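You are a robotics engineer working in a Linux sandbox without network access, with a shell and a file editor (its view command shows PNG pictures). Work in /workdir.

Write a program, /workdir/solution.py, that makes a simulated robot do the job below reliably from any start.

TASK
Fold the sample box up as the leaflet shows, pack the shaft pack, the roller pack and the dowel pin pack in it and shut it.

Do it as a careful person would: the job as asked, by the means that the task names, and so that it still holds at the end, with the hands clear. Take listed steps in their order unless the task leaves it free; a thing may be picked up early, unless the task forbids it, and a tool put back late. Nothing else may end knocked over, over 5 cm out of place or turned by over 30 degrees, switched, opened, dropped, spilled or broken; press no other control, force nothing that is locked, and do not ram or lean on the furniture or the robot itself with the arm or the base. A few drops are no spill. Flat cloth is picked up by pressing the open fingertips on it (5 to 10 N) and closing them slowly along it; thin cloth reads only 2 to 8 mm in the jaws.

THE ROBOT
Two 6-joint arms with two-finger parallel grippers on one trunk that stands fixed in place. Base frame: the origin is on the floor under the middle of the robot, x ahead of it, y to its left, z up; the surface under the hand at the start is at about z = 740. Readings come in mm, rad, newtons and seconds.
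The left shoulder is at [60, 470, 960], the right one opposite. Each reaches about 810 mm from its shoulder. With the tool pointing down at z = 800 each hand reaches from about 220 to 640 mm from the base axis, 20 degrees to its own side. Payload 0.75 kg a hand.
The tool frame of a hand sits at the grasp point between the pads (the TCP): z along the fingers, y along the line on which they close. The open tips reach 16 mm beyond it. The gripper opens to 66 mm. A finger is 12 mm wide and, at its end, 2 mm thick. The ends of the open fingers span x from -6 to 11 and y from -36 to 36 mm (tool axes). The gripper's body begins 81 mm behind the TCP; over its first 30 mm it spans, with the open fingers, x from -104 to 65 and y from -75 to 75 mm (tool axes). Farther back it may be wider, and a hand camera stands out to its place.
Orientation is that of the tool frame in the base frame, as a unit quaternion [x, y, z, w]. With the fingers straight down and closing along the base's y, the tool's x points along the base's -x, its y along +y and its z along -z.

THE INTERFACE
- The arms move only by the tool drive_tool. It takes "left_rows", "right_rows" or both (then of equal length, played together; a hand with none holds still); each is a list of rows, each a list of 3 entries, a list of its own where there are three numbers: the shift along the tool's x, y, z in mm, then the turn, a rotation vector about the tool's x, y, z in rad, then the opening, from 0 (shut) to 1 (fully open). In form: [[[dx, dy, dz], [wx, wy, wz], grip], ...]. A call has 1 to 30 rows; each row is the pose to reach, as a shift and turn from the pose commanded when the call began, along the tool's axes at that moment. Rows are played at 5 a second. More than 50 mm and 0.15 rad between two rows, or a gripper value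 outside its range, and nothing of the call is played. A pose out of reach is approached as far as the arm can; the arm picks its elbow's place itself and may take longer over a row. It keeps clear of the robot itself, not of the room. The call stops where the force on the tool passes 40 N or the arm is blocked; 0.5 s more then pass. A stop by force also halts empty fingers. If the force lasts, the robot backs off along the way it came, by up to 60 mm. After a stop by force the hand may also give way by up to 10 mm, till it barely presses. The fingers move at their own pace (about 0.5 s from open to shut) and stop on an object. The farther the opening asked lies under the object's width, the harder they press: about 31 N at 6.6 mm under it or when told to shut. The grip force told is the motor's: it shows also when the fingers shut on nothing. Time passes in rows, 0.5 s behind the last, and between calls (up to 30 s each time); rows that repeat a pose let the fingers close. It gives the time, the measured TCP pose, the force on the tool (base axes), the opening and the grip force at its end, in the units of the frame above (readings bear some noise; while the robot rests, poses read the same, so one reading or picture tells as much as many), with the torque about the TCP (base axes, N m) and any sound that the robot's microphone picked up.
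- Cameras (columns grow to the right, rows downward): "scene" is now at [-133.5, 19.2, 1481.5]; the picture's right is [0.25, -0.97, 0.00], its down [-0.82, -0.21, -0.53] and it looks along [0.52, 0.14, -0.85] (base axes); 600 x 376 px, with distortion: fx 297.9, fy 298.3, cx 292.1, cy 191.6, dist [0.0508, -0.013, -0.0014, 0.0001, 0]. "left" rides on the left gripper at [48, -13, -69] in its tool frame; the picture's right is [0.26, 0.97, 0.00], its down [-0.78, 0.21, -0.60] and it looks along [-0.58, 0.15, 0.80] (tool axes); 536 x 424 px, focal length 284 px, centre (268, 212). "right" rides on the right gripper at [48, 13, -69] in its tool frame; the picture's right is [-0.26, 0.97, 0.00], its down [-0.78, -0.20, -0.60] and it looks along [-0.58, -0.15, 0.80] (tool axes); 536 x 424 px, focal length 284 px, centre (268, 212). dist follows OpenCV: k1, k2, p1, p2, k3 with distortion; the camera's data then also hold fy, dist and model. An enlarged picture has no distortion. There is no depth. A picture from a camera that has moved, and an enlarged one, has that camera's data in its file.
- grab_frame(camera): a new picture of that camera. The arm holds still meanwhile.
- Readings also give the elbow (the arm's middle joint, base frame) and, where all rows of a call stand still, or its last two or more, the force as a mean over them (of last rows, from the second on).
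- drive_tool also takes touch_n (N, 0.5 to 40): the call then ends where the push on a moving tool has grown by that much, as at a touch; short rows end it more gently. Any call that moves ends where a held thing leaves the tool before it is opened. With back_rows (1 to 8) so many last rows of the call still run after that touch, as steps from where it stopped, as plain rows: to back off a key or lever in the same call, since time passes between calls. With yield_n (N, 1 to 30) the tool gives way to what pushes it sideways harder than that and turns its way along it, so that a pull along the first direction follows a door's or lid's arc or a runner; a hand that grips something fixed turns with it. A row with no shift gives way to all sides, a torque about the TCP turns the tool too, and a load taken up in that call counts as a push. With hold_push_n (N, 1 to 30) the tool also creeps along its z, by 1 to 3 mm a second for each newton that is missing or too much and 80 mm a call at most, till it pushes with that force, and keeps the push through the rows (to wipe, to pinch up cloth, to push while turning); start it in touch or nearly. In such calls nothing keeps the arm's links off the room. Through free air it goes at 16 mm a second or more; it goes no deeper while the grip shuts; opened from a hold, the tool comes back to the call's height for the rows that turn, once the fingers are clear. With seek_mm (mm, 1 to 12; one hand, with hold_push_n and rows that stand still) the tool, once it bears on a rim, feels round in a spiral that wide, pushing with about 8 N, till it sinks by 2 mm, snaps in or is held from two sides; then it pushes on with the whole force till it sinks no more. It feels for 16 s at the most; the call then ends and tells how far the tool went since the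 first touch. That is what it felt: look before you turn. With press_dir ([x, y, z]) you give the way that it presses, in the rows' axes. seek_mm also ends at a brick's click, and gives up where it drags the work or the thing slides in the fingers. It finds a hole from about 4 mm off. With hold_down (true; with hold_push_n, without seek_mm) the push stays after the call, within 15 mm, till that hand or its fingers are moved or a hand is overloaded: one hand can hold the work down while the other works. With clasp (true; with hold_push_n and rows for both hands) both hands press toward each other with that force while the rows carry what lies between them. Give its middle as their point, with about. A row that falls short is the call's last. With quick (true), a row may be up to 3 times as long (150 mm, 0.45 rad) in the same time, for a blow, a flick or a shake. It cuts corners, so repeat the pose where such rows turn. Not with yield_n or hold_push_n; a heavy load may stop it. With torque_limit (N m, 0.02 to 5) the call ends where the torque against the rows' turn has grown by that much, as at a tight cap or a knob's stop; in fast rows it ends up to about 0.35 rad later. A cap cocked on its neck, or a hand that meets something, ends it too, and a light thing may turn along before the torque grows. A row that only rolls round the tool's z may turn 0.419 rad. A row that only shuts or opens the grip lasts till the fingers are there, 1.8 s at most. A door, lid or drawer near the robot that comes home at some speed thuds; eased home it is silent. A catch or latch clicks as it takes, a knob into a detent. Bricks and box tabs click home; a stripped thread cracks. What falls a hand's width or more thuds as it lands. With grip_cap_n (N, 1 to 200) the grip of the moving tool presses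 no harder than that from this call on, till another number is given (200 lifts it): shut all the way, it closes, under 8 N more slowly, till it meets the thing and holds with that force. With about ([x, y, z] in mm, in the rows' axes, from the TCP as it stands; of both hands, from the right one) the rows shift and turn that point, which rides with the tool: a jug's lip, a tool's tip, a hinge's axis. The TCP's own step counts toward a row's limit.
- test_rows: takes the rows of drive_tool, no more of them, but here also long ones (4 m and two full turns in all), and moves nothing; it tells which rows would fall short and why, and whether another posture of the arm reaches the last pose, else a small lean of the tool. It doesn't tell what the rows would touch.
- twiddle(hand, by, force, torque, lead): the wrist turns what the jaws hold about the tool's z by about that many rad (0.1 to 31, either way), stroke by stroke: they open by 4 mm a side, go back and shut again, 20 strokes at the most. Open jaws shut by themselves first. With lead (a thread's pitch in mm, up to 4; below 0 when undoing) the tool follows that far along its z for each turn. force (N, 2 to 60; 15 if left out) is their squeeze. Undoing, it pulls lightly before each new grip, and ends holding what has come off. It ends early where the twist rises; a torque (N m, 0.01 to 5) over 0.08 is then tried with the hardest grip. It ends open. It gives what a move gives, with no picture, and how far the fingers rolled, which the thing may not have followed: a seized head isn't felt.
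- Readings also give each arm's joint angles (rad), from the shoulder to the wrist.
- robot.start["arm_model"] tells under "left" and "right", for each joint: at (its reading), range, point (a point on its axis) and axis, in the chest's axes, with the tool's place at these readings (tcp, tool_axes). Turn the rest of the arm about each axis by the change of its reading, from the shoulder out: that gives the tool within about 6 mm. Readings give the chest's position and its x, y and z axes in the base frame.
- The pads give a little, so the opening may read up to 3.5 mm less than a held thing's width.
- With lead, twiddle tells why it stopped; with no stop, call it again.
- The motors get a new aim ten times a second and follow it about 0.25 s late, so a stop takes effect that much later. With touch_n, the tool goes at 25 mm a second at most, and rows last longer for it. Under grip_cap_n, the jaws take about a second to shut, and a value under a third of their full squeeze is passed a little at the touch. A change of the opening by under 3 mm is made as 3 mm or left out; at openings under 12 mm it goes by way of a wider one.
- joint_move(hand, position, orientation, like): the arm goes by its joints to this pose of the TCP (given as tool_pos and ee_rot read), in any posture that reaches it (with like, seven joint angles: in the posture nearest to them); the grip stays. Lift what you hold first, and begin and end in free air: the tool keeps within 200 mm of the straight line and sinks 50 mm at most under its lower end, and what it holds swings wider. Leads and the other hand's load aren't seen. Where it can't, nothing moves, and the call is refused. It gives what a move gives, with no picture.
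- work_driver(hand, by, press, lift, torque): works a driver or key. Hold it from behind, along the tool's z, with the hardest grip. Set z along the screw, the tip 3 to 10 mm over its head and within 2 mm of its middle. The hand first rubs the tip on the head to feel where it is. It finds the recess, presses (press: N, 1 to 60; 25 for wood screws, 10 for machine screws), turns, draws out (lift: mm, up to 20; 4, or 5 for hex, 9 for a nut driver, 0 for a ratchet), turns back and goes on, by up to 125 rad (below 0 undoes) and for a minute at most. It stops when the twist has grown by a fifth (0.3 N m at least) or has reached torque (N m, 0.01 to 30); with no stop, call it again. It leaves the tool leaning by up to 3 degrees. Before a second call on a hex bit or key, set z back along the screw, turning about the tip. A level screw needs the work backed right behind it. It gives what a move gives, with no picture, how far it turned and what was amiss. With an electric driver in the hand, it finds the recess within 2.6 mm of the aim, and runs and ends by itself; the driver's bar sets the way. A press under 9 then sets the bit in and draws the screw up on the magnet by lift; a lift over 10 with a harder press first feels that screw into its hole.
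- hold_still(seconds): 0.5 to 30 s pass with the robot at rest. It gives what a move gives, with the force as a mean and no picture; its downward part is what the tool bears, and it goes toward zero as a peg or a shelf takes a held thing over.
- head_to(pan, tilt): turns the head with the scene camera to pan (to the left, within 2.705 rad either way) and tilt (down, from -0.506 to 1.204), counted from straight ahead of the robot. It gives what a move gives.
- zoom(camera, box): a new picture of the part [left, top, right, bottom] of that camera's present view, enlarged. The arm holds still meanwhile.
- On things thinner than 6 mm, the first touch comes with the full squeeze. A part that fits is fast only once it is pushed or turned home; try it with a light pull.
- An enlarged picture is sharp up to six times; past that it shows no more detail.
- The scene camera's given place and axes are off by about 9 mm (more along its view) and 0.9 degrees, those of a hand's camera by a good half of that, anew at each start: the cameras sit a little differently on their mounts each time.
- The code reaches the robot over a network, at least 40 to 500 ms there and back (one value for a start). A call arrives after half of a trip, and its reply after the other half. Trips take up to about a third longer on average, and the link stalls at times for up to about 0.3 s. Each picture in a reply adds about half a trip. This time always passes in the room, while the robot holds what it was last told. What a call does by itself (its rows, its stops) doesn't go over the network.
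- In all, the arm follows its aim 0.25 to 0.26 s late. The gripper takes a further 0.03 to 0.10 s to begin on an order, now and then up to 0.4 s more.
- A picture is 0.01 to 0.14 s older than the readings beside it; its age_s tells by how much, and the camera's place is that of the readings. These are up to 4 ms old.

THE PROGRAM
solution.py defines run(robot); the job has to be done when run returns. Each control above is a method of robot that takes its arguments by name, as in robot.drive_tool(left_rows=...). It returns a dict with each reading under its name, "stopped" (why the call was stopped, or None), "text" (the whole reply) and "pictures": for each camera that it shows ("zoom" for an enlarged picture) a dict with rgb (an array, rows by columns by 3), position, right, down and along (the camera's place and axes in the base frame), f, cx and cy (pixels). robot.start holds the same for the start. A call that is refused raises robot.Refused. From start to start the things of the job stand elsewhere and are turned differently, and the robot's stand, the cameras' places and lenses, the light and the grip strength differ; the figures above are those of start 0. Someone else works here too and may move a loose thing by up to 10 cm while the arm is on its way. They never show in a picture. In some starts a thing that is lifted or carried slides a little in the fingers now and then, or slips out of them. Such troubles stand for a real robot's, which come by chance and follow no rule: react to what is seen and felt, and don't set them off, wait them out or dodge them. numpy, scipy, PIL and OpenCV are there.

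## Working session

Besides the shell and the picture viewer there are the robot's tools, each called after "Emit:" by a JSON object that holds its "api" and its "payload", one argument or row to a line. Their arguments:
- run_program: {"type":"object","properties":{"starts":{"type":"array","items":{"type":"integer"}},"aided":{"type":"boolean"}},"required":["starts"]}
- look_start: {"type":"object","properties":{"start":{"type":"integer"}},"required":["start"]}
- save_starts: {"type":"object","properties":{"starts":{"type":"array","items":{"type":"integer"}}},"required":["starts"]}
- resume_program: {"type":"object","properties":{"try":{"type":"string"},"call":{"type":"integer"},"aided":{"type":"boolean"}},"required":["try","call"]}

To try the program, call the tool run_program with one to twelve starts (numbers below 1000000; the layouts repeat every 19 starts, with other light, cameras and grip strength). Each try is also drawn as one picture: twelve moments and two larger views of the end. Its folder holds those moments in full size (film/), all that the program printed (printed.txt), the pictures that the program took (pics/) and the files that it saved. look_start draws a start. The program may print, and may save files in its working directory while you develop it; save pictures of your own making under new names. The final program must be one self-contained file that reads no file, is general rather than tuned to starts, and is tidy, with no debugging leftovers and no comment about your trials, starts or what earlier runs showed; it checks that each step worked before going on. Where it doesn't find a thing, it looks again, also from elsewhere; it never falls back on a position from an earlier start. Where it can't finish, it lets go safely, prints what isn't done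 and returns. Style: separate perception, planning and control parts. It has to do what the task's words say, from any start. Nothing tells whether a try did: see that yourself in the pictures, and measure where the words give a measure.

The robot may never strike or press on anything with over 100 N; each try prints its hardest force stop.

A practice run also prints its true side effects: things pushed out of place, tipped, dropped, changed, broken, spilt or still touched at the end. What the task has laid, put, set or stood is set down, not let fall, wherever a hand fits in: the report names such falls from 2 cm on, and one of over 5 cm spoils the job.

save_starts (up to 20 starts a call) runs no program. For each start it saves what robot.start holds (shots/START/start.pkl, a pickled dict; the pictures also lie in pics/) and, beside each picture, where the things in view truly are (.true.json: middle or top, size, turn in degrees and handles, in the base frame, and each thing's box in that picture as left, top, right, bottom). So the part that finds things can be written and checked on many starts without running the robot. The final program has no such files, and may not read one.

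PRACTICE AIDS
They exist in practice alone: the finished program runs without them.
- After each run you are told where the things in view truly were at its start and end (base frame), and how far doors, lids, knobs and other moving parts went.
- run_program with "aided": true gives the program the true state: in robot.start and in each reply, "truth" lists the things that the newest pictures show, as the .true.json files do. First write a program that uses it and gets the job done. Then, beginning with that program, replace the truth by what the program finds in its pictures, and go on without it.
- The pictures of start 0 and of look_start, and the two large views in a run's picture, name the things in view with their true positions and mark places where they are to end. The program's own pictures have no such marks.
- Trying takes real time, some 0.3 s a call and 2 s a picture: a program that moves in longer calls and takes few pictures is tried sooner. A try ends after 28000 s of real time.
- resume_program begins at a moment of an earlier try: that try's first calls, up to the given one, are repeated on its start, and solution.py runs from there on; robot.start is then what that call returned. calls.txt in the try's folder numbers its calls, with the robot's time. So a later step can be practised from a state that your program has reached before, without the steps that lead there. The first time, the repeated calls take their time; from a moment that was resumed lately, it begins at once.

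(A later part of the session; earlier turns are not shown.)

```bash
cd /workdir && cat src/control.py src/plan.py
```

```text
class Stopped(Exception):
    """A step can't go on: a move ended early, or a check failed."""


STIFFNESS = np.array([43.0, 265.0, 227.0, 120.0, 120.0, 10.4])
STICKY = np.array([False, True, True, False, False, False])


class Step:
    """A point of a path: the tool's pose, the opening (mm) and the force (N) it exerts at a tool point. None keeps what was."""

    def __init__(self, pose=None, width=None, force=None, at=None):
        self.pose, self.width, self.force, self.at = pose, width, force, at

    def after(self, before):
        return Step(*(b if a is None else a for a, b in zip(vars(self).values(), vars(before).values())))

    def toward(self, other, t):
        force, at = ((1 - t) * np.asarray(a, float) + t * np.asarray(b, float) for a, b in ((self.force, other.force), (self.at, other.at)))
        return Step(blend(self.pose, other.pose, t), other.width, force, at)


def joints_near(hand, T, near):
    """Of the two wrist postures for a pose, the one nearer to the given joint angles."""
    q = joints_for(hand, T)
    if q is None:
        return None
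    other = q * [1, 1, 1, 1, -1, 1] - np.array([0, 0, 0, 1, 0, 1]) * np.copysign(math.pi, q)
    return min((q, other), key=lambda c: np.abs(c - near)[3:].sum())


def lag(q, way):
    """How far the joints rest from their command, by friction and weight, after moving this way (-1 to 1 each)."""
    upper, fore = UPPER * math.sin(q[1] + CRANK), FORE * math.sin(q[1] + q[2])
    hand = WRIST * (math.sin(q[1] + q[2]) * math.cos(q[4]) + math.cos(q[1] + q[2]) * math.sin(q[4]) * math.cos(q[3]))
    rising = np.array([-0.07, 0.38, -0.15, -0.30, -0.22, -0.22])
    falling = np.array([0.13, 2.05 + 0.004 * (upper + fore - 500), 0.75 + 0.0035 * (fore + hand - 300), 0.05, 0.25, 0.25])
    return np.radians(rising * (1 + way) + falling * (1 - way)) / 2


class Arm:
    """What is known of one arm: its readings and its last command."""

    def __init__(self, hand):
        self.hand = hand
        self.way, self.trim = np.zeros(6), np.zeros(6)
        self.q = self.read = self.width = self.force = self.command = self.step = self.wanted = self.driven = None

    def take(self, reply):
        h = self.hand
        self.q = np.delete(np.array(reply[h + "_joint angles"], float), 2)
        self.read = pose(forward(h, self.q)[0][:3, :3], reply[h + "_tool_pos"])
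        self.width = reply[h + "_width"]
        self.force = np.array(reply.get(h + "_mean force", reply[h + "_ft_force"]))


class Control:
    """Moves the hands along true poses, making up for joint offsets, friction and the joints' give."""

    def __init__(self, robot, world):
        self.robot, self.world, self.carrying, self.clicks = robot, world, False, 0
        self.arms = {h: Arm(h) for h in HANDS}
        self.take(robot.start)
        for hand in HANDS:
            self.restart(hand, OPEN)

    def take(self, reply):
        self.reply = reply
        self.clicks += str(reply.get("heard")).count("click")
        for arm in self.arms.values():
            arm.take(reply)

    def call(self, control, **arguments):
        try:
            self.take(control(**arguments))
        except self.robot.Refused as refusal:
            raise Stopped(str(refusal)) from None

    def restart(self, hand, width):
        """After a stop the robot sets its command anew, near the measured pose. The motors' torque tells how near."""
        arm = self.arms[hand]
        strain = levers(hand, arm.q, (0, 0, 0)) @ arm.force / STIFFNESS + lag(arm.q, -0.35)
        arm.command, arm.wanted, arm.driven, arm.trim = forward(hand, arm.q - strain * STICKY)[0], arm.q.copy(), arm.q.copy(), np.zeros(6)
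        arm.step = Step(self.tool(hand), width, np.zeros(3), (0, 0, TIP))

    def tool(self, hand):
        arm = self.arms[hand]
        return self.world.tool(hand, arm.q, arm.read)

    def goal(self, hand):
        return self.arms[hand].step.pose

    def miss(self, hand):
        """How far the fingertips are from where they should be."""
        return apply(self.tool(hand), (0, 0, TIP)) - apply(self.goal(hand), (0, 0, TIP))

    def readings_for(self, hand, T, near=None):
        q = joints_for(hand, T) if near is None else joints_near(hand, T, near)
        if q is None:
            raise Stopped(f"the {hand} hand can't reach {np.round(T[:3, 3])}")
        return q - self.world.joint_error(hand, q)

    def jump(self, hand, T):
        """Goes to a pose by the joints, through free air."""
        arm = self.arms[hand]
        q = self.readings_for(hand, T)
        way = np.clip((q - arm.q) / 0.01, -1, 1)
        C = forward(hand, q - lag(q, way))[0]
        self.call(self.robot.joint_move, hand=hand, position=C[:3, 3].tolist(), like=np.insert(q, 2, 0).tolist(),
                  orientation=Rotation.from_matrix(C[:3, :3]).as_quat().tolist())
        if self.reply["stopped"]:
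            self.restart(hand, arm.step.width)
            raise Stopped(self.reply["stopped"])
        arm.command, arm.wanted, arm.driven, arm.way, arm.trim = C, q, q, way, np.zeros(6)
        arm.step = Step(T, force=np.zeros(3)).after(arm.step)

    def go(self, hand, *path, **options):
        self.play({hand: path}, **options)

    def settle(self, hand, within=2.0, tries=3, level=False):
        """Adds to the command what the joints fall short by, until the fingertips are in place (level: at any height)."""
        arm = self.arms[hand]
        for _ in range(tries):
            miss = self.miss(hand) * (1, 1, not level)
            if np.linalg.norm(miss) < within:
                break
            error = self.readings_for(hand, shift(-miss) @ self.tool(hand) if level else self.goal(hand), arm.q) - arm.q
            reversing = STICKY & (error * arm.way < 0)
            clear = np.abs(error) > np.radians(np.where(reversing, 0.25, 0.05))
            arm.trim = arm.trim + error * (clear & ~reversing)
            arm.way = np.where(clear, np.sign(error), arm.way)
            self.go(hand, Step(), hold=1, trimmed=True)

    def play(self, paths, step=30.0, spin=0.11, hold=0, trimmed=False, wary=False, **options):
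        """Plays paths (poses or Steps) for one hand or both; step and spin are the most that a row moves.

        The joints' friction shows as force, so after a first force stop the rest is tried once more, slowly."""
        rows = self.rows(paths, step, spin, hold, trimmed)
        for first in range(0, len(next(iter(rows.values()))), 30):
            chunk = {h: r[first:first + 30] for h, r in rows.items()}
            arguments = {}
            for h, part in chunk.items():
                moves = [(inv(self.arms[h].command) @ row["command"], row["step"].width / OPEN) for row in part]
                arguments[h + "_rows"] = [[D[:3, 3].tolist(), rotvec(D[:3, :3]).tolist(), float(g)] for D, g in moves]
            self.call(self.robot.drive_tool, **arguments, **options)
            trouble = self.reply["stopped"] or next((v for k, v in self.reply.items() if "out of reach" in k), "")
            row, short = re.search(r"row (\d+)", trouble), re.search(r"short by ([\d.]+) mm", trouble)
            played = int(row.group(1)) if row else 30
            for h, part in chunk.items():
                vars(self.arms[h]).update(part[:played or 1][-1])
                if self.reply["stopped"]:
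                    self.restart(h, self.arms[h].step.width)
            if trouble:
                strained = "passed its limit" in trouble and not wary
                harmless = ("left the tool" in trouble and not self.carrying) or (short and float(short.group(1)) < 8)
                if row is None or not (strained or harmless):
                    raise Stopped(trouble)
                rest = {h: [row["step"] for row in r[first + played - strained:]] for h, r in rows.items()}
                if rest[h]:
                    return self.play(rest, min(step, 6.0) if strained else step, spin, wary=wary or strained, **options)
                for h, r in rows.items():
                    self.arms[h].step = r[-1]["step"]
                return

    def rows(self, paths, step, spin, hold, trimmed):
        now = {h: self.arms[h].step for h in paths}
        dense = {h: [] for h in paths}
        for i in range(max(len(p) for p in paths.values())):
            entries = {h: p[min(i, len(p) - 1)] for h, p in paths.items()}
            then = {h: (e if isinstance(e, Step) else Step(e)).after(now[h]) for h, e in entries.items()}
            sizes = [(*gap(now[h].pose, then[h].pose), np.linalg.norm(np.subtract(now[h].force, then[h].force))) for h in paths]
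            count = max(1, math.ceil(np.max(np.array(sizes) / (step, spin, 5.0)) - 1e-6))
            for h in paths:
                dense[h] += [now[h].toward(then[h], k / count) for k in range(1, count + 1)]
            now = then
        rows = {h: [] for h in paths}
        for h in paths:
            arm = self.arms[h]
            q, last, way = arm.wanted, arm.driven, arm.way
            for k, s in enumerate(dense[h] + dense[h][-1:] * hold):
                q = self.readings_for(h, s.pose, q)
                trim = arm.trim * (1.0 if trimmed else max(0.0, 1 - (k + 1) / min(3, len(dense[h]))))
                driven = q + levers(h, q, s.at) @ s.force / STIFFNESS
                way = np.clip(way + (driven - last) / math.radians(0.08), -1, 1)
                command = forward(h, np.clip(driven + trim - lag(q, way), LIMITS[:, 0] + 0.01, LIMITS[:, 1] - 0.01))[0]
                rows[h].append(dict(command=command, step=s, wanted=q, driven=driven, way=way, trim=trim))
                last = driven
        for h in paths:
            commands = [self.arms[h].command] + [row["command"] for row in rows[h]]
            if (np.array([gap(a, b) for a, b in zip(commands, commands[1:])]) > (48.0, 0.147)).any():
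                if spin < 0.02:
                    raise Stopped(f"the {h} wrist would have to swing round")
                return self.rows(paths, step * 0.75, spin * 0.75, hold, trimmed)
        return rows


def view_pose(hand, target, R, height):
    """Tool pose with these axes whose camera looks at the target from this height above it."""
    look = R @ np.array([-0.58, -0.15 * SIDE[hand], 0.8])
    return tool_at(target - look * height / max(-look[2], 0.3), R, (48, 13 * SIDE[hand], -69))


def pressing(point, R):
    """Tool pose whose fingertips stand on a point with their lowest corners."""
    return tool_at(np.add(point, UP * (6 * abs(R[2, 0]) + abs(R[2, 1]))), R)


def raised(T, mm):
    return shift(0, 0, mm) @ T


def backed(T, mm):
    return T @ shift(0, 0, -mm)


def crease_frame(panel, along):
    """Frame on a crease of the flat blank, this far from its middle: x toward the free edge, z up."""
    p = PANELS[panel]
    out = np.cross(UP, p.axis)
    out = out * np.sign(out[:2] @ (p.outline.mean(0) - p.crease[:2]))
    return pose(np.column_stack([out, np.cross(UP, out), UP]), p.crease + np.abs(np.cross(UP, out)) * along)


def reach_of(panel):
    """Distance from a panel's crease to its free edge."""
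    return float(apply(inv(crease_frame(panel, 0)), np.pad(PANELS[panel].outline, ((0, 0), (0, 1))))[:, 0].max())


def spoke(degrees):
    """Direction of a panel folded by this angle, in its crease frame."""
    return np.array([math.cos(math.radians(degrees)), 0.0, math.sin(math.radians(degrees))])


class Fork:
    """The open hand astride a crease: the inner finger toward the base, the outer one toward the free edge."""

    def __init__(self, box, panel, along, azimuth, tilt=0.0):
        frame = crease_frame(panel, along)
        self.frame, self.R, self.length = box @ frame, frame[:3, :3].T @ aim(azimuth, tilt), reach_of(panel)
        self.panel, self.side = panel, np.sign(self.R[0, 1])

    def finger(self, which, width=OPEN):
        """Tool point of the inner (-1) or the outer (1) fingertip."""
        return np.array([6 * np.sign(round(-self.R[2, 0], 2)), which * self.side * width / 2, TIP])

    def pose(self, which, point, tilt=0.0, width=OPEN):
        """Tool pose with that fingertip at a point of the crease frame, turned about the crease by tilt."""
        return self.frame @ tool_at(point, rot(-Y_AXIS * math.radians(tilt)) @ self.R, self.finger(which, width))

    def direction(self, vector):
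        return self.frame[:3, :3] @ vector


def under(length, angle):
    """The point of a panel's outer face at this distance from its crease."""
    return length * spoke(angle) - CARD / 2 * spoke(angle + 90)


# How each panel is lifted and pushed over: the fork's place along the crease, its azimuth and its tilt.
LIFTS = {"sideR": (35, -90, 0), "sideL": (35, -90, 0), "inner": (0, 0, 0), "flap": (0, 0, 0), "wingR": (235, -90, 6), "wingL": (235, -90, 6)}
PUSHES = {"sideR": (55, -90, 18), "sideL": (55, -90, 18), "flap": (0, 0, 0), "wingR": (230, -90, 12), "wingL": (230, -90, 12)}
LIFT_PRESS, LIFT_PUSH, ROLL_AT = 26.0, 5.0, 30.0


def worker(panel):
    """The right hand works at the front of the box, the left one everywhere else."""
    return "right" if panel in ("front", "inner", "earFL", "earFR") else "left"


def lift_anchor(fork):
    """Where the inner fingertip stands. By the inner wall it pins the narrow wall top, so that only the wall's own crease gives."""
    return np.array([-2.5 if fork.panel == "inner" else max(fork.length + 3.5 - OPEN, -15), 0, CARD / 2])


def lift_step(fork, anchor, tilt, width):
    """The hand presses on the inner fingertip and inward, so that this one doesn't slide when the outer one squeezes the edge."""
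    return Step(fork.pose(-1, anchor, tilt, width), width - 14, fork.direction((-LIFT_PUSH, 0, -LIFT_PRESS)), fork.finger(-1, width))


def lift_path(fork, anchor):
    """Turns the hand about the inner fingertip while the outer one, starting just over the table, carries the free edge up."""
    path = []
    spans = np.array([under(fork.length, a) for a in np.arange(-5, 130, 0.25)]) - anchor * (1, 0, 1)
    dip = math.degrees(2.9 / (anchor[0] - fork.length))
    for tilt in (dip, *np.linspace(dip, 36, 6)):
        width = spans[np.argmin(np.abs(spans @ spoke(tilt + 90) + 2))] @ spoke(tilt)
        path.append(lift_step(fork, anchor + UP * 2 * spoke(tilt)[2], tilt, width))
    return path


def peak_for(rest):
    """How far a crease has to be bent so that it springs back to this angle."""
    return (rest + 19) / 0.69


def rest_after(peak):
    return 0.69 * peak - 19


def push_point(length, angle, depth=12.0):
    """Where an upright fingertip has to be for a panel to lean on it at this angle."""
    if angle >= 90:
        return under(length - depth, angle)
    edge = under(length, angle)
    height = max(edge[2] - depth, 3.0)
    return np.array([edge[0] - 0.1 * (edge[2] - height), 0, height])


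def push_over_path(fork, start, end):
    """The outer finger follows the free edge round the crease, and a little inside it."""
    path = [Step(fork.pose(1, push_point(fork.length, start) + 6 * X_AXIS), OPEN)]
    for a in np.linspace(start, end, int((end - start) / 9) + 2):
        push = 1.2 * (spoke(a + 90) if a > 90 else -X_AXIS)
        path.append(Step(fork.pose(1, push_point(fork.length, a)), force=fork.direction(push), at=fork.finger(1)))
    return path


EAR_TURN = ((43, 36, 66), (24, 45, 66), (2, 47, 66), (-16, 45, 66), (-32, 36, 66), (-43, 22, 66), (-48, 6, 66), (-48, -6, 66))
EAR_SWEEP = ((-8, 56, 30), (-22, 38, 36), (-32, 20, 46), (-38, 2, 52), (-39, -14, 52), (-37, -25, 48))


def pushing(fork, finger, stations, force):
    """A path through stations (point, tilt, opening) on which that fingertip pushes ahead."""
    points = [s[0] for s in stations]
    pushes = [np.zeros(3)] + [force * unit(b - a) for a, b in zip(points, points[1:])]
    return [Step(fork.pose(finger, p, t, w), w, fork.direction(f), fork.finger(finger, w)) for (p, t, w), f in zip(stations, pushes)]


def ear_paths(box, ear, side_angle):
    """The outer fingertip turns an ear in, the inner one sweeps it on, and both pinch it against its side wall."""
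    fork = Fork(box, PANELS[ear].parent, 0, 90 * SIDE[worker(ear)], 26)
    way = np.sign(fork.frame[:3, 1] @ box[:3, 1]) * (1 if "B" in ear else -1)

    def round_hinge(hinge, finger, stations):
        return pushing(fork, finger, [(hinge + (out, way * (78.5 + beyond), 0), 0, width) for out, beyond, width in stations], 1.0)

    sweep = round_hinge(51 * spoke(side_angle) - 20 * UP, -1, EAR_SWEEP)
    anchor = np.append(4.0, apply(inv(fork.frame) @ sweep[-1].pose, (0, 0, TIP))[1:])
    pinch = [Step(fork.pose(1, anchor, 0, w), w, np.zeros(3)) for w in np.linspace(OPEN, 16.5, 7)]
    return round_hinge(np.array([2.0, 0, 8]), 1, EAR_TURN), sweep, pinch


def on_inner_wall(front, top, inner, distance):
    """A point on the inner wall's outer face for these three crease angles, in the front crease's frame."""
    return WALL * spoke(front) + 7 * spoke(front + top) + under(distance, front + top + inner)


def curl_path(fork):
    """The lower finger wedges under the inner wall's edge and takes the front wall part of the way up."""
    points = [np.array([118.0, 0, 0.5]), np.array([96.0, 0, 1.0])] + [under(85, a) for a in (12, 28, 42, 56, 64)]
    return pushing(fork, 1, [(p, -35, OPEN) for p in points], 0.8)


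def knee_path(fork, front):
    """Folds the inner wall back onto the front wall. The shut fingers' overhanging face keeps the front wall down."""
    stations = []
    for angles, tilt in (((front, 0, 10), -8), ((front * 0.7, 6, 30), -4), ((front * 0.3, 10, 55), 0), ((0, 12, 85), 0), ((0, 12, 115), 0),
                         ((0, 12, 145), 0), ((0, 24, 157), 0)):
        face = max(sum(angles), 115 + tilt)
        stations.append((on_inner_wall(*angles, 50.5) - 16 * spoke(face) + 2 * spoke(face - 90), tilt, 3.0))
    return pushing(fork, -1, [(stations[0][0] + 12 * X_AXIS, -8, 3.0)] + stations, 1.0)


def roll_path(fork, front):
    """The outer finger wedges the front wall up from this angle and holds it there while the inner one rolls the inner wall down."""
    if front < 28:
        stations = [(np.array([72.0, 0, 0.5]), -42, OPEN), (np.array([50.0, 0, 1.5]), -42, OPEN)]
    else:
        stations = [(under(r, front - 12), -45, OPEN) for r in (72, 47)]
    raising = ((22, 47, -44), (45, 48, -48), (65, 49, -48), (80, 47, -45), (88, 43, -42))
    stations += [(under(r, a), tilt, OPEN) for a, r, tilt in raising if a > front - 8]
    for top, inner, tilt in ((10, 85, -36), (25, 95, -27), (38, 102, -17), (52, 108, -8), (60, 110, -3)):
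        point = on_inner_wall(89, top, inner, 39)
        width = (CARD / 2 - point[0]) / spoke(tilt)[0]
        stations.append((point + width * spoke(tilt), tilt, width))
    return pushing(fork, 1, stations, 0.8)


def seat_pose(box, v):
    """The shut fingers' edge on the front wall's top, leaning out of the way of the hand that holds the wall."""
    return box @ pressing((-72, v, 59), rot(-Y_AXIS * math.radians(28)) @ aim(-90, 6))


def back_path(fork):
    """The lower finger wedges under the flap and carries the lid up till the back wall stands."""
    points = [np.array([262.0, 0, 0.5]), np.array([236.0, 0, 1.0])] + [under(r, a) for r, a in ((218, 5), (203, 14), (195, 26))]
    points += [under(192, a) for a in np.linspace(38, 90, 5)]
    return pushing(fork, 1, [(p, -42, OPEN) for p in points], 0.5)


LID = 153.0
BEHIND, BEFORE = 1, -1


class Section:
    """The hand working in an upright plane along the box's v axis, one finger above the other."""

    def __init__(self, box, end):
        self.box, self.end = box, end

    def pose(self, which, point, tilt, width):
        """Tool pose with the upper (1) or lower (-1) fingertip at (v, z), leaning in from its end of the box by tilt."""
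        R = rot(-X_AXIS * self.end * math.radians(tilt)) @ aim(0, 0)
        return self.box @ tool_at((0, *point), R, self.finger(which, width))

    def finger(self, which, width):
        return np.array([0.0, -which * self.end * width / 2, TIP])

    def step(self, which, point, tilt, width, force=(0, 0)):
        return Step(self.pose(which, point, tilt, width), width, self.box[:3, :3] @ (0, *force), self.finger(which, width))


def on_lid(ajar, along, below):
    """(v, z) of a point of the lid, with the back wall upright and the lid this many degrees open."""
    c, s = math.cos(math.radians(ajar)), math.sin(math.radians(ajar))
    return np.array([HALF_V - along * c - below * s, WALL + CARD / 2 + along * s - below * c])


def swing_path(section):
    """The shut fingers lift the lid by its far end, then slide down it and spread till the lower one holds the back wall."""
    def behind(radius, angle):
        return under(radius, angle)[::2] + (HALF_V, CARD / 2)

    path = [section.step(1, (HALF_V + 235, 22), 52, 0), section.step(1, (HALF_V + 192, 22), 52, 0)]
    path += [section.step(1, behind(r, a), tilt, 0) for r, a, tilt in ((188, 18, 54), (186, 34, 58), (184, 50, 62), (178, 65, 66), (160, 78, 70), (130, 85, 72))]
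    return path + [section.step(-1, (HALF_V + 14, 48), 72, 55), section.step(-1, (HALF_V + 1.5, 42), 72, OPEN, (-3, 0))]


def lean_path(section, force):
    """The hand turns about the fingertip on the back wall, so that the upper one leans the lid over."""
    return [section.step(-1, (HALF_V + 1.5, 42), tilt, OPEN, (-force, 0)) for tilt in (64, 56, 49, 43)]


TUCK = ((34, -82, 122), (29, -81, 111), (28, -70, 103), (27, -60, 97), (27, -53, 94), (20, -55, 77), (14, -58, 63), (9, -61, 62))


def lid_touch(ajar):
    return on_lid(ajar, LID - 40, -CARD / 2)


def tuck_path(section):
    """The upper fingertip brings the lid down while the lower one keeps the flap bent well inside the front wall."""
    path = []
    for k, (ajar, *lower) in enumerate(TUCK):
        span = lid_touch(ajar) - lower
        path.append(section.step(-1, lower, math.degrees(math.atan2(span[1], span[0])), min(np.linalg.norm(span), OPEN), (float(k > 2), 0)))
    return path


# Tool poses in the box frame.
HOLDS = {"base front": ("right", pressing((0, -60, CARD), aim(90, 40))), "base back": ("left", pressing((0, 52, CARD), aim(-90, 38))),
         "tray": ("right", pressing((0, -25, CARD), aim(90, 13))), "back wall": ("right", pressing((0, 102, CARD), aim(90, 39)))}
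FRONT_GRIP = tool_at((0, -78, 28), aim(0, 0))
TOP_PRESS = pressing((0, -77.5, 57), aim(90, 0))
LID_PRESS = pressing((0, -50, 53), aim(90, 0))

# Where the packs go: u, v and turn in the box frame.
BERTHS = {"shaft pack": (0, 46, 0), "roller pack": (-35, -14, 90), "dowel pin pack": (30, -14, 90)}


def berth(box, name):
    u, v, yaw = BERTHS[name]
    return box @ pose(rot(UP * math.radians(yaw)), (u, v, CARD))


def stage_poses():
    """For each stage of the work, the poses that the hands must be able to take: (hand, pose in the box frame, under load)."""
    box = np.eye(4)

    def along(hand, path, every):
        return [(hand, step.pose, False) for step in path[:-1:every] + path[-1:]]

    def lifting(panel):
        fork = Fork(box, panel, *LIFTS[panel])
        return [(worker(panel), T, True) for T in (fork.pose(-1, lift_anchor(fork), -1), lift_path(fork, lift_anchor(fork))[-1].pose)]

    def bending(panel, hold):
        return lifting(panel) + along("left", push_over_path(Fork(box, panel, *PUSHES[panel]), 15, 160), 9) + [(*HOLDS[hold], True)]

    def ears(names, hold):
        return [p for ear in names for path in ear_paths(box, ear, 88) for p in along(worker(ear), path, 4)] + [(*HOLDS[hold], True)]

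    front, behind = Fork(box, "front", 0, 0), Section(box, BEHIND)
    rolling = curl_path(front) + knee_path(front, 27) + roll_path(Fork(box, "front", ROLL_AT, 0), 10)
    return {"sideR": bending("sideR", "base front"), "sideL": bending("sideL", "base front"),
            "back ears": ears(("earBL", "earBR"), "base front"), "front ears": ears(("earFL", "earFR"), "base back"),
            "front": lifting("inner") + along("right", rolling, 3) + [("left", seat_pose(box, -78), True), (*HOLDS["base back"], True)],
            "back": lifting("flap") + along("left", back_path(Fork(box, "back", 0, 0)), 3) + [(*HOLDS["tray"], True)],
            "wingR": bending("wingR", "back wall"), "wingL": bending("wingL", "back wall"), "flap": bending("flap", "back wall"),
            "packs": [("right", berth(box, name) @ tool_at(10 * UP, aim(0, 0)), True) for name in PACKS],
            "lid": along("left", swing_path(behind) + lean_path(behind, 0), 3) + along("right", tuck_path(Section(box, BEFORE)), 3)}
```

```bash
cd /workdir && cat src/hands.py
```

```text
FREE = np.zeros(3)


def slack(path):
    """The same poses with no push."""
    return [Step(step.pose, force=FREE) for step in path]


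class Hands:
    """What the hands can do. Each skill also tells the world what it expects to have changed."""

    def __init__(self, world, control, room):
        self.world, self.control, self.room, self.held = world, control, room, None

    def rise(self, hand, height=105):
        """Lifts the fingertips straight up to this height over the table, if they are lower."""
        C = self.control
        low = TABLE + height - apply(C.goal(hand), (0, 0, TIP))[2]
        if low > 5:
            C.go(hand, Step(force=FREE), raised(C.goal(hand), min(10, low)), raised(C.goal(hand), low), step=45)

    def travel(self, hand, T):
        self.rise(hand)
        self.control.jump(hand, T)

    def rest(self, hand):
        self.travel(hand, pose(aim(0, 0), (260, -560 * SIDE[hand], 1000)))

    def stand_back(self, hand, u, v, tilt=10, height=180):
        """Stands back toward the hand's own end of the box, with the camera on a place of it."""
        box = self.world.box()
        self.travel(hand, self.room.view(hand, apply(box, (u, v, 0)), box[:3, :3] @ aim(90 * SIDE[hand], tilt), height))
        if self.control.arms[hand].step.width < OPEN:
            self.control.go(hand, Step(width=OPEN))

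    def withdraw(self):
        """Gets both hands clear from wherever they are. A pack in the hand is set down first."""
        C = self.control
        if C.carrying and C.arms["right"].width > 12:
            for _ in range(14):
                if C.miss("right")[2] < 9:
                    C.go("right", raised(C.goal("right"), -8), step=8, hold=1)
        C.carrying = False
        for hand in HANDS + HANDS:
            T = C.tool(hand)
            if apply(T, (0, 0, TIP))[2] < TABLE + 140:
                with contextlib.suppress(Stopped):
                    width = min(C.arms[hand].width + (12 if C.arms[hand].width > 4 else 0), OPEN)
                    C.go(hand, Step(force=FREE), Step(width=width), Step(), raised(backed(T, 30), 10), step=15, grip_cap_n=200)
                    self.rise(hand, 160)
        self.let_go()
        for hand in HANDS:
            self.rest(hand)
            C.go(hand, Step(width=OPEN), grip_cap_n=200)

    def approach(self, hand, T, width, within, hover=12):
        """Comes down to just over a pose and lines up there."""
        self.travel(hand, raised(T, 85))
        self.control.go(hand, Step(raised(T, 60), width), raised(T, hover), step=25)
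        self.control.settle(hand, within, level=True)

    def press(self, force, width, **places):
        """Sets the fingertips of each hand on the card and presses."""
        C = self.control
        for hand, T in places.items():
            self.travel(hand, raised(T, 95))
        C.play({h: [Step(raised(T, 70), width), raised(T, 15)] for h, T in places.items()})
        C.play({h: [T, Step(force=-force * UP, at=(0, 0, TIP))] for h, T in places.items()}, step=6, hold=1)

    def hold(self, name):
        """Holds the blank down at one of the HOLDS, till let_go."""
        hand, T = HOLDS[name]
        self.press(16, 2, **{hand: self.world.box() @ T})
        self.held = name
        self.world.nudge(2, 0.5)
        if name == "back wall":
            self.world.expect(back=(0, 0.05), lid=(0, 0.05), base=(self.world.angle("base") + self.world.angle("back"), 4))

    def let_go(self):
        if self.held == "back wall":
            self.rise("left", 180)
            self.world.expect(base=(0, 0.05), back=(self.world.angle("base"), 6), lid=(0, 2))
        if self.held:
            hand, self.held = HOLDS[self.held][0], None
            self.stand_back(hand, 0, -120 if hand == "right" else 40)

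    def drag(self, goal):
        """Slides the blank toward a new pose under lightly pressing fingers, as far as they follow it in one go."""
        C, start, force = self.control, self.world.box(), 5.0
        mm, angle = gap(start, goal)
        share = min(1.0, 140 / (mm + 1), 0.45 / (angle + 0.01))
        end = blend(start, goal, share * 1.12)
        grips = self.room.drag_grips(start, end)
        if len(grips) == 1:
            end = pose(start[:3, :3], end[:3, 3])
        self.press(force, OPEN, **{h: start @ G for h, G in grips.items()})
        paths = {}
        for hand, G in grips.items():
            poses = [blend(start, end, t) @ G for t in np.linspace(0, 1, 5)]
            paths[hand] = [Step(b, force=force * (0.25 * unit(b[:3, 3] - a[:3, 3] + 1e-6) - UP)) for a, b in zip(poses, poses[1:])]
        self.world.place(blend(start, end, 0.88), 5 + 0.1 * mm * share, 3 * (3 - len(grips)))
        C.play(paths, step=10, spin=0.04, hold=1)
        for hand in grips:
            C.settle(hand, within=3, tries=2, level=True)
        eased = {h: pose(C.goal(h)[:3, :3], np.append(C.tool(h)[:2, 3], C.goal(h)[2, 3])) for h in grips}
        C.play({h: [Step(T, force=-force * UP), Step(force=FREE), raised(T, 10), raised(T, 102)] for h, T in eased.items()})

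    def carry(self, goal):
        """The right hand takes the tray lightly by its front wall and slides it to a new pose."""
        C, start = self.control, self.world.box()
        self.approach("right", start @ FRONT_GRIP, 40, 2.0, hover=40)
        C.go("right", start @ FRONT_GRIP, Step(width=6), hold=2, step=20)
        grip = inv(start) @ C.tool("right")
        C.go("right", *[blend(start, goal, t) @ FRONT_GRIP for t in np.linspace(0, 1, 5)[1:]], step=15, spin=0.06, hold=1)
        C.settle("right", 3.0, tries=2, level=True)
        self.world.place(C.tool("right") @ inv(grip), 4, 2)
        C.go("right", Step(width=40), Step(), raised(C.goal("right"), 90))

    def lift_edge(self, panel, squeeze):
        """Prises a flat panel's edge off the table: one fingertip stands by the crease, the other squeezes the edge and rises."""
        C, hand, fork = self.control, worker(panel), Fork(self.world.box(), panel, *LIFTS[panel])

        def anchored():
            return np.append(apply(inv(fork.frame) @ C.tool(hand), fork.finger(-1, C.arms[hand].width))[:2], CARD / 2)

        T = fork.pose(-1, lift_anchor(fork), -1)
        self.approach(hand, T, OPEN, 1.0)
        C.go(hand, T, Step(force=-LIFT_PRESS * UP, at=fork.finger(-1)), step=5, hold=1)
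        C.go(hand, lift_step(fork, anchored(), -1, min(fork.length - anchored()[0], OPEN)), hold=3, grip_cap_n=squeeze)
        fork.frame = fork.frame @ shift(np.clip(anchored()[0] + C.arms[hand].width - fork.length, -6, 6), 0, 0)
        C.go(hand, *lift_path(fork, anchored()), spin=0.09)
        T = C.goal(hand)
        C.go(hand, Step(width=min(C.arms[hand].width + 4, OPEN), force=FREE), raised(T, 3), Step(width=OPEN), backed(T, 25),
             raised(backed(T, 25), 80), grip_cap_n=200)
        self.world.nudge(3, 2)
        self.world.expect(**{panel: (10, 9)})

    def push_over(self, panel, peak):
        """Bends a lifted panel far past upright, since the card springs about half the way back."""
        C, W, fork = self.control, self.world, Fork(self.world.box(), panel, *PUSHES[panel])
        path = push_over_path(fork, W.angle(panel), peak)
        self.approach("left", path[0].pose, OPEN, 1.5, hover=25)
        C.go("left", path[0], step=20)
        C.go("left", *path[1:], step=8, hold=1)
        C.settle("left", 2.0, tries=2)
        if peak > 165:
            C.go("left", Step(force=-6 * UP), hold=1)
        back = slack(push_over_path(fork, 85, peak)[-2:0:-1])
        C.go("left", *back, raised(back[-1].pose, 70), step=15)
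        W.nudge()
        W.expect(**{panel: (rest_after(peak), 5)}, **{ear: (-25, 10) for ear in EARS if PANELS[ear].parent == panel})

    def fold_ear(self, ear):
        C, W, hand, side = self.control, self.world, worker(ear), PANELS[ear].parent
        turn_in, sweep, pinch = ear_paths(W.box(), ear, W.angle(side))
        if W.angle(ear) < 30:
            self.travel(hand, raised(turn_in[0].pose, 95))
            C.go(hand, Step(raised(turn_in[0].pose, 60), OPEN), turn_in[0], step=25)
            C.go(hand, *turn_in[1:], step=8)
            C.go(hand, *slack(turn_in[-2:2:-1]), raised(turn_in[3].pose, 70), step=25)
        else:
            self.travel(hand, raised(sweep[0].pose, 75))
        C.go(hand, Step(raised(sweep[0].pose, 45), sweep[0].width), sweep[0], step=25)
        C.go(hand, *sweep[1:], step=8)
        C.settle(hand, 2.0, tries=2)
        C.go(hand, *pinch[3:], hold=1)
        C.go(hand, *pinch[::-1], raised(pinch[0].pose, 75), step=15)
        W.nudge()
        W.expect(**{ear: (86, 8), side: (W.angle(side), 3)})

    def wedge(self, hand, path, step):
        """Slides the lower finger in under a lifted edge and along the path."""
        self.approach(hand, path[0].pose, OPEN, 2.0, hover=15)
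        self.control.go(hand, path[0], step=20)
        self.control.settle(hand, 1.0)
        self.control.go(hand, *path[1:], step=step)

    def curl_front(self):
        fork = Fork(self.world.box(), "front", 0, 0)
        path = curl_path(fork)
        self.wedge("right", path, 8)
        self.control.go("right", *slack(path[-2:-4:-1]), shift(fork.direction(65 * X_AXIS)) @ path[-3].pose, step=15)
        self.world.nudge()
        self.world.expect(front=(22, 9), top=(2, 4), inner=(self.world.angle("inner"), 5))

    def fold_knee(self):
        C, fork = self.control, Fork(self.world.box(), "front", 0, 0)
        path = knee_path(fork, self.world.angle("front") + 3)
        self.approach("right", shift(fork.direction(15 * X_AXIS)) @ path[0].pose, path[0].width, 3.0, hover=0)
        C.go("right", *path, step=8)
        C.go("right", Step(force=-7 * UP), hold=1)
        C.go("right", *slack(path[-2:-5:-1]), shift(fork.direction(50 * X_AXIS)) @ path[-4].pose, step=15)
        self.world.nudge()
        self.world.expect(front=(10, 6), top=(6, 8), inner=(80, 12))

    def roll_front(self):
        """Stands the front wall up, rolls the inner wall down behind it and has the left hand seat it."""
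        C, W, fork = self.control, self.world, Fork(self.world.box(), "front", ROLL_AT, 0)
        path, heard = roll_path(fork, W.angle("front")), C.clicks
        self.approach("right", shift(fork.direction((50, 0, 25))) @ path[0].pose, OPEN, 3.0, hover=0)
        C.go("right", path[0])
        C.settle("right", 1.0)
        C.go("right", *path[1:], step=8, spin=0.06)
        C.go("right", *[Step(fork.pose(1, (0.5, 0, z), 0, w), w, FREE) for w, z in ((14, 20), (10, 17), (6, 14), (4, 12))], hold=2)
        W.expect(front=(52, 8), top=(30, 12), inner=(82, 12))
        if C.arms["right"].width < 14 and self.seat_front(heard + 2):
            C.go("right", Step(width=24), hold=2)
            self.rise("right")
            W.expect(**{crease: (angle, 1) for crease, angle in LOCKED.items()})
        else:
            C.go("right", *[Step(step.pose, step.width, FREE) for step in path[-1:-7:-1]], raised(path[-6].pose, 50), step=15)
        W.nudge(3, 1.5)

    def seat_front(self, clicks):
        """While the right hand pinches the front wall, the left one presses its top. Tells whether the count of clicks was reached."""
        C, box = self.control, self.world.box()
        C.go("right", Step(width=7.5), hold=2)
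        self.let_go()
        wall = apply(inv(box) @ C.tool("right"), (0, 0, TIP))[1]
        away = shift(box[:3, :3] @ (0, 88, 14)) @ seat_pose(box, wall)
        self.travel("left", raised(away, 50))
        C.go("left", Step(raised(away, 30), 0), away)
        for offset in (-1.8, -4.8, 1.0):
            T = seat_pose(box, wall + offset)
            C.go("left", raised(T, 10))
            C.settle("left", 1.0, level=True)
            C.go("left", T, Step(raised(T, -3), force=-12 * UP), step=4, hold=1)
            for force, pinch in ((24, 7.5), (24, 11.5), (31, 11.5)):
                if C.clicks < clicks and C.miss("left")[2] > -8:
                    C.play({"left": [Step(force=-force * UP)], "right": [Step(width=pinch)]}, hold=3)
            C.go("left", Step(force=FREE), raised(T, 12))
            if C.clicks >= clicks:
                break
            C.go("right", Step(width=4), Step(), Step(), Step(width=7.5), hold=2)
        C.go("left", away)
        self.stand_back("left", 0, 40)
        return C.clicks >= clicks

    def press_down(self, place, hover, force):
        """Presses straight down with the shut right hand, at a pose in the box frame."""
        T = self.world.box() @ place
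        self.approach("right", T, 0, 1.0, hover)
        self.control.go("right", T, Step(force=-force * UP, at=(0, 0, TIP)), step=4, hold=1)
        self.rise("right")
        self.world.nudge()

    def raise_back(self):
        fork = Fork(self.world.box(), "back", 0, 0)
        path = back_path(fork)
        self.wedge("left", path, 12)
        out = shift(fork.direction(75 * X_AXIS)) @ path[3].pose
        self.control.go("left", *slack(path[-2:2:-1]), out, raised(out, 130), step=20)
        self.world.nudge(4, 2)
        self.world.expect(back=(20, 10), lid=(0, 3), flap=(self.world.angle("flap"), 8))

    def take_pack(self, T, drawn_in, width, height):
        """From just over a pack: grips it, slides it to where the arm can lift it and lifts it. Tells whether it is in the hand."""
        C, opening = self.control, self.control.arms["right"].step.width
        C.go("right", T, step=12, hold=1)
        if C.miss("right")[2] < 9:
            C.go("right", Step(width=0), hold=5, grip_cap_n=20)
            C.carrying = -6 < C.arms["right"].width - width < 12
        if C.carrying:
            C.go("right", raised(drawn_in, 2), raised(drawn_in, min(height, 15)), raised(drawn_in, height), step=10, hold=1)
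        else:
            self.release_pack(opening)
        return C.carrying

    def carry_pack(self, T, height):
        """Carries the pack at this height to over its place."""
        C = self.control
        C.go("right", *self.room.way_round("right", C.goal("right"), raised(T, height)), step=22, spin=0.09)
        C.settle("right", 1.0, level=True)

    def lower_pack(self, T, height):
        """Lowers the pack from this height till it lies. Where it meets something on the way, lifts it again and tells so."""
        C = self.control
        for level in (42, 10):
            if height > level + 10:
                C.go("right", raised(T, level), step=15, trimmed=level > 10)
                if C.miss("right")[2] > 10:
                    C.go("right", raised(T, height), step=10)
                    return False
        C.settle("right", 1.0, level=True)
        C.go("right", raised(T, -1), step=6, hold=1)
        return True

    def release_pack(self, opening):
        C = self.control
        C.carrying = False
        C.go("right", Step(width=opening), Step(), Step(), raised(C.goal("right"), 100), grip_cap_n=200)

    def shove(self, hand, start, end):
        if hand == "left":
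            self.rest("right")
        self.approach(hand, start, 0, 3.0, hover=30)
        self.control.go(hand, start, end, blend(end, start, 0.2), step=12)
        self.rest(hand)
        self.control.go(hand, Step(width=OPEN))

    def swing_lid(self):
        """The left hand stands the back wall up, leans the lid over the box and stays there."""
        C, section = self.control, Section(self.world.box(), BEHIND)
        path = swing_path(section)
        start = shift(section.box[:3, 1] * 15) @ path[0].pose
        self.travel("left", raised(start, 130))
        C.go("left", Step(raised(start, 40), 0), path[0], step=25)
        C.go("left", *path[1:], step=14)
        C.go("left", *lean_path(section, 2), spin=0.06, hold=1)
        self.world.nudge(3, 1)
        self.world.expect(back=(89, 3), lid=(55, 6))

    def tuck_flap(self):
        """The right hand brings the lid down with its flap inside the front wall, as far as it goes easily."""
        C, section = self.control, Section(self.world.box(), BEFORE)
        path = tuck_path(section)
        self.travel("right", raised(path[0].pose, 55))
        C.go("right", Step(raised(path[0].pose, 20), OPEN), path[0])
        C.settle("right", 1.0)
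        C.go("right", *path[1:], step=6, spin=0.06)
        C.go("right", section.step(1, lid_touch(9), 12, 52), section.step(1, lid_touch(9), 10, OPEN), hold=1)
        C.go("right", section.step(1, lid_touch(5), 12, OPEN), step=4, hold=1)
        self.world.expect(back=(89, 3), lid=(75, 12), flap=(88, 8))
        if C.miss("right")[2] < 11:
            C.go("right", section.step(1, lid_touch(0), 14, OPEN, (0, -2)), step=4, hold=1)
            C.go("right", Step(force=-8 * UP), hold=1)
            self.world.expect(lid=(91, 3), flap=(88, 3))

    def leave_lid(self):
        C = self.control
        T = backed(C.goal("left"), 60)
        C.go("left", Step(force=FREE), T, raised(T, 80))
        self.rise("right", 150)
```

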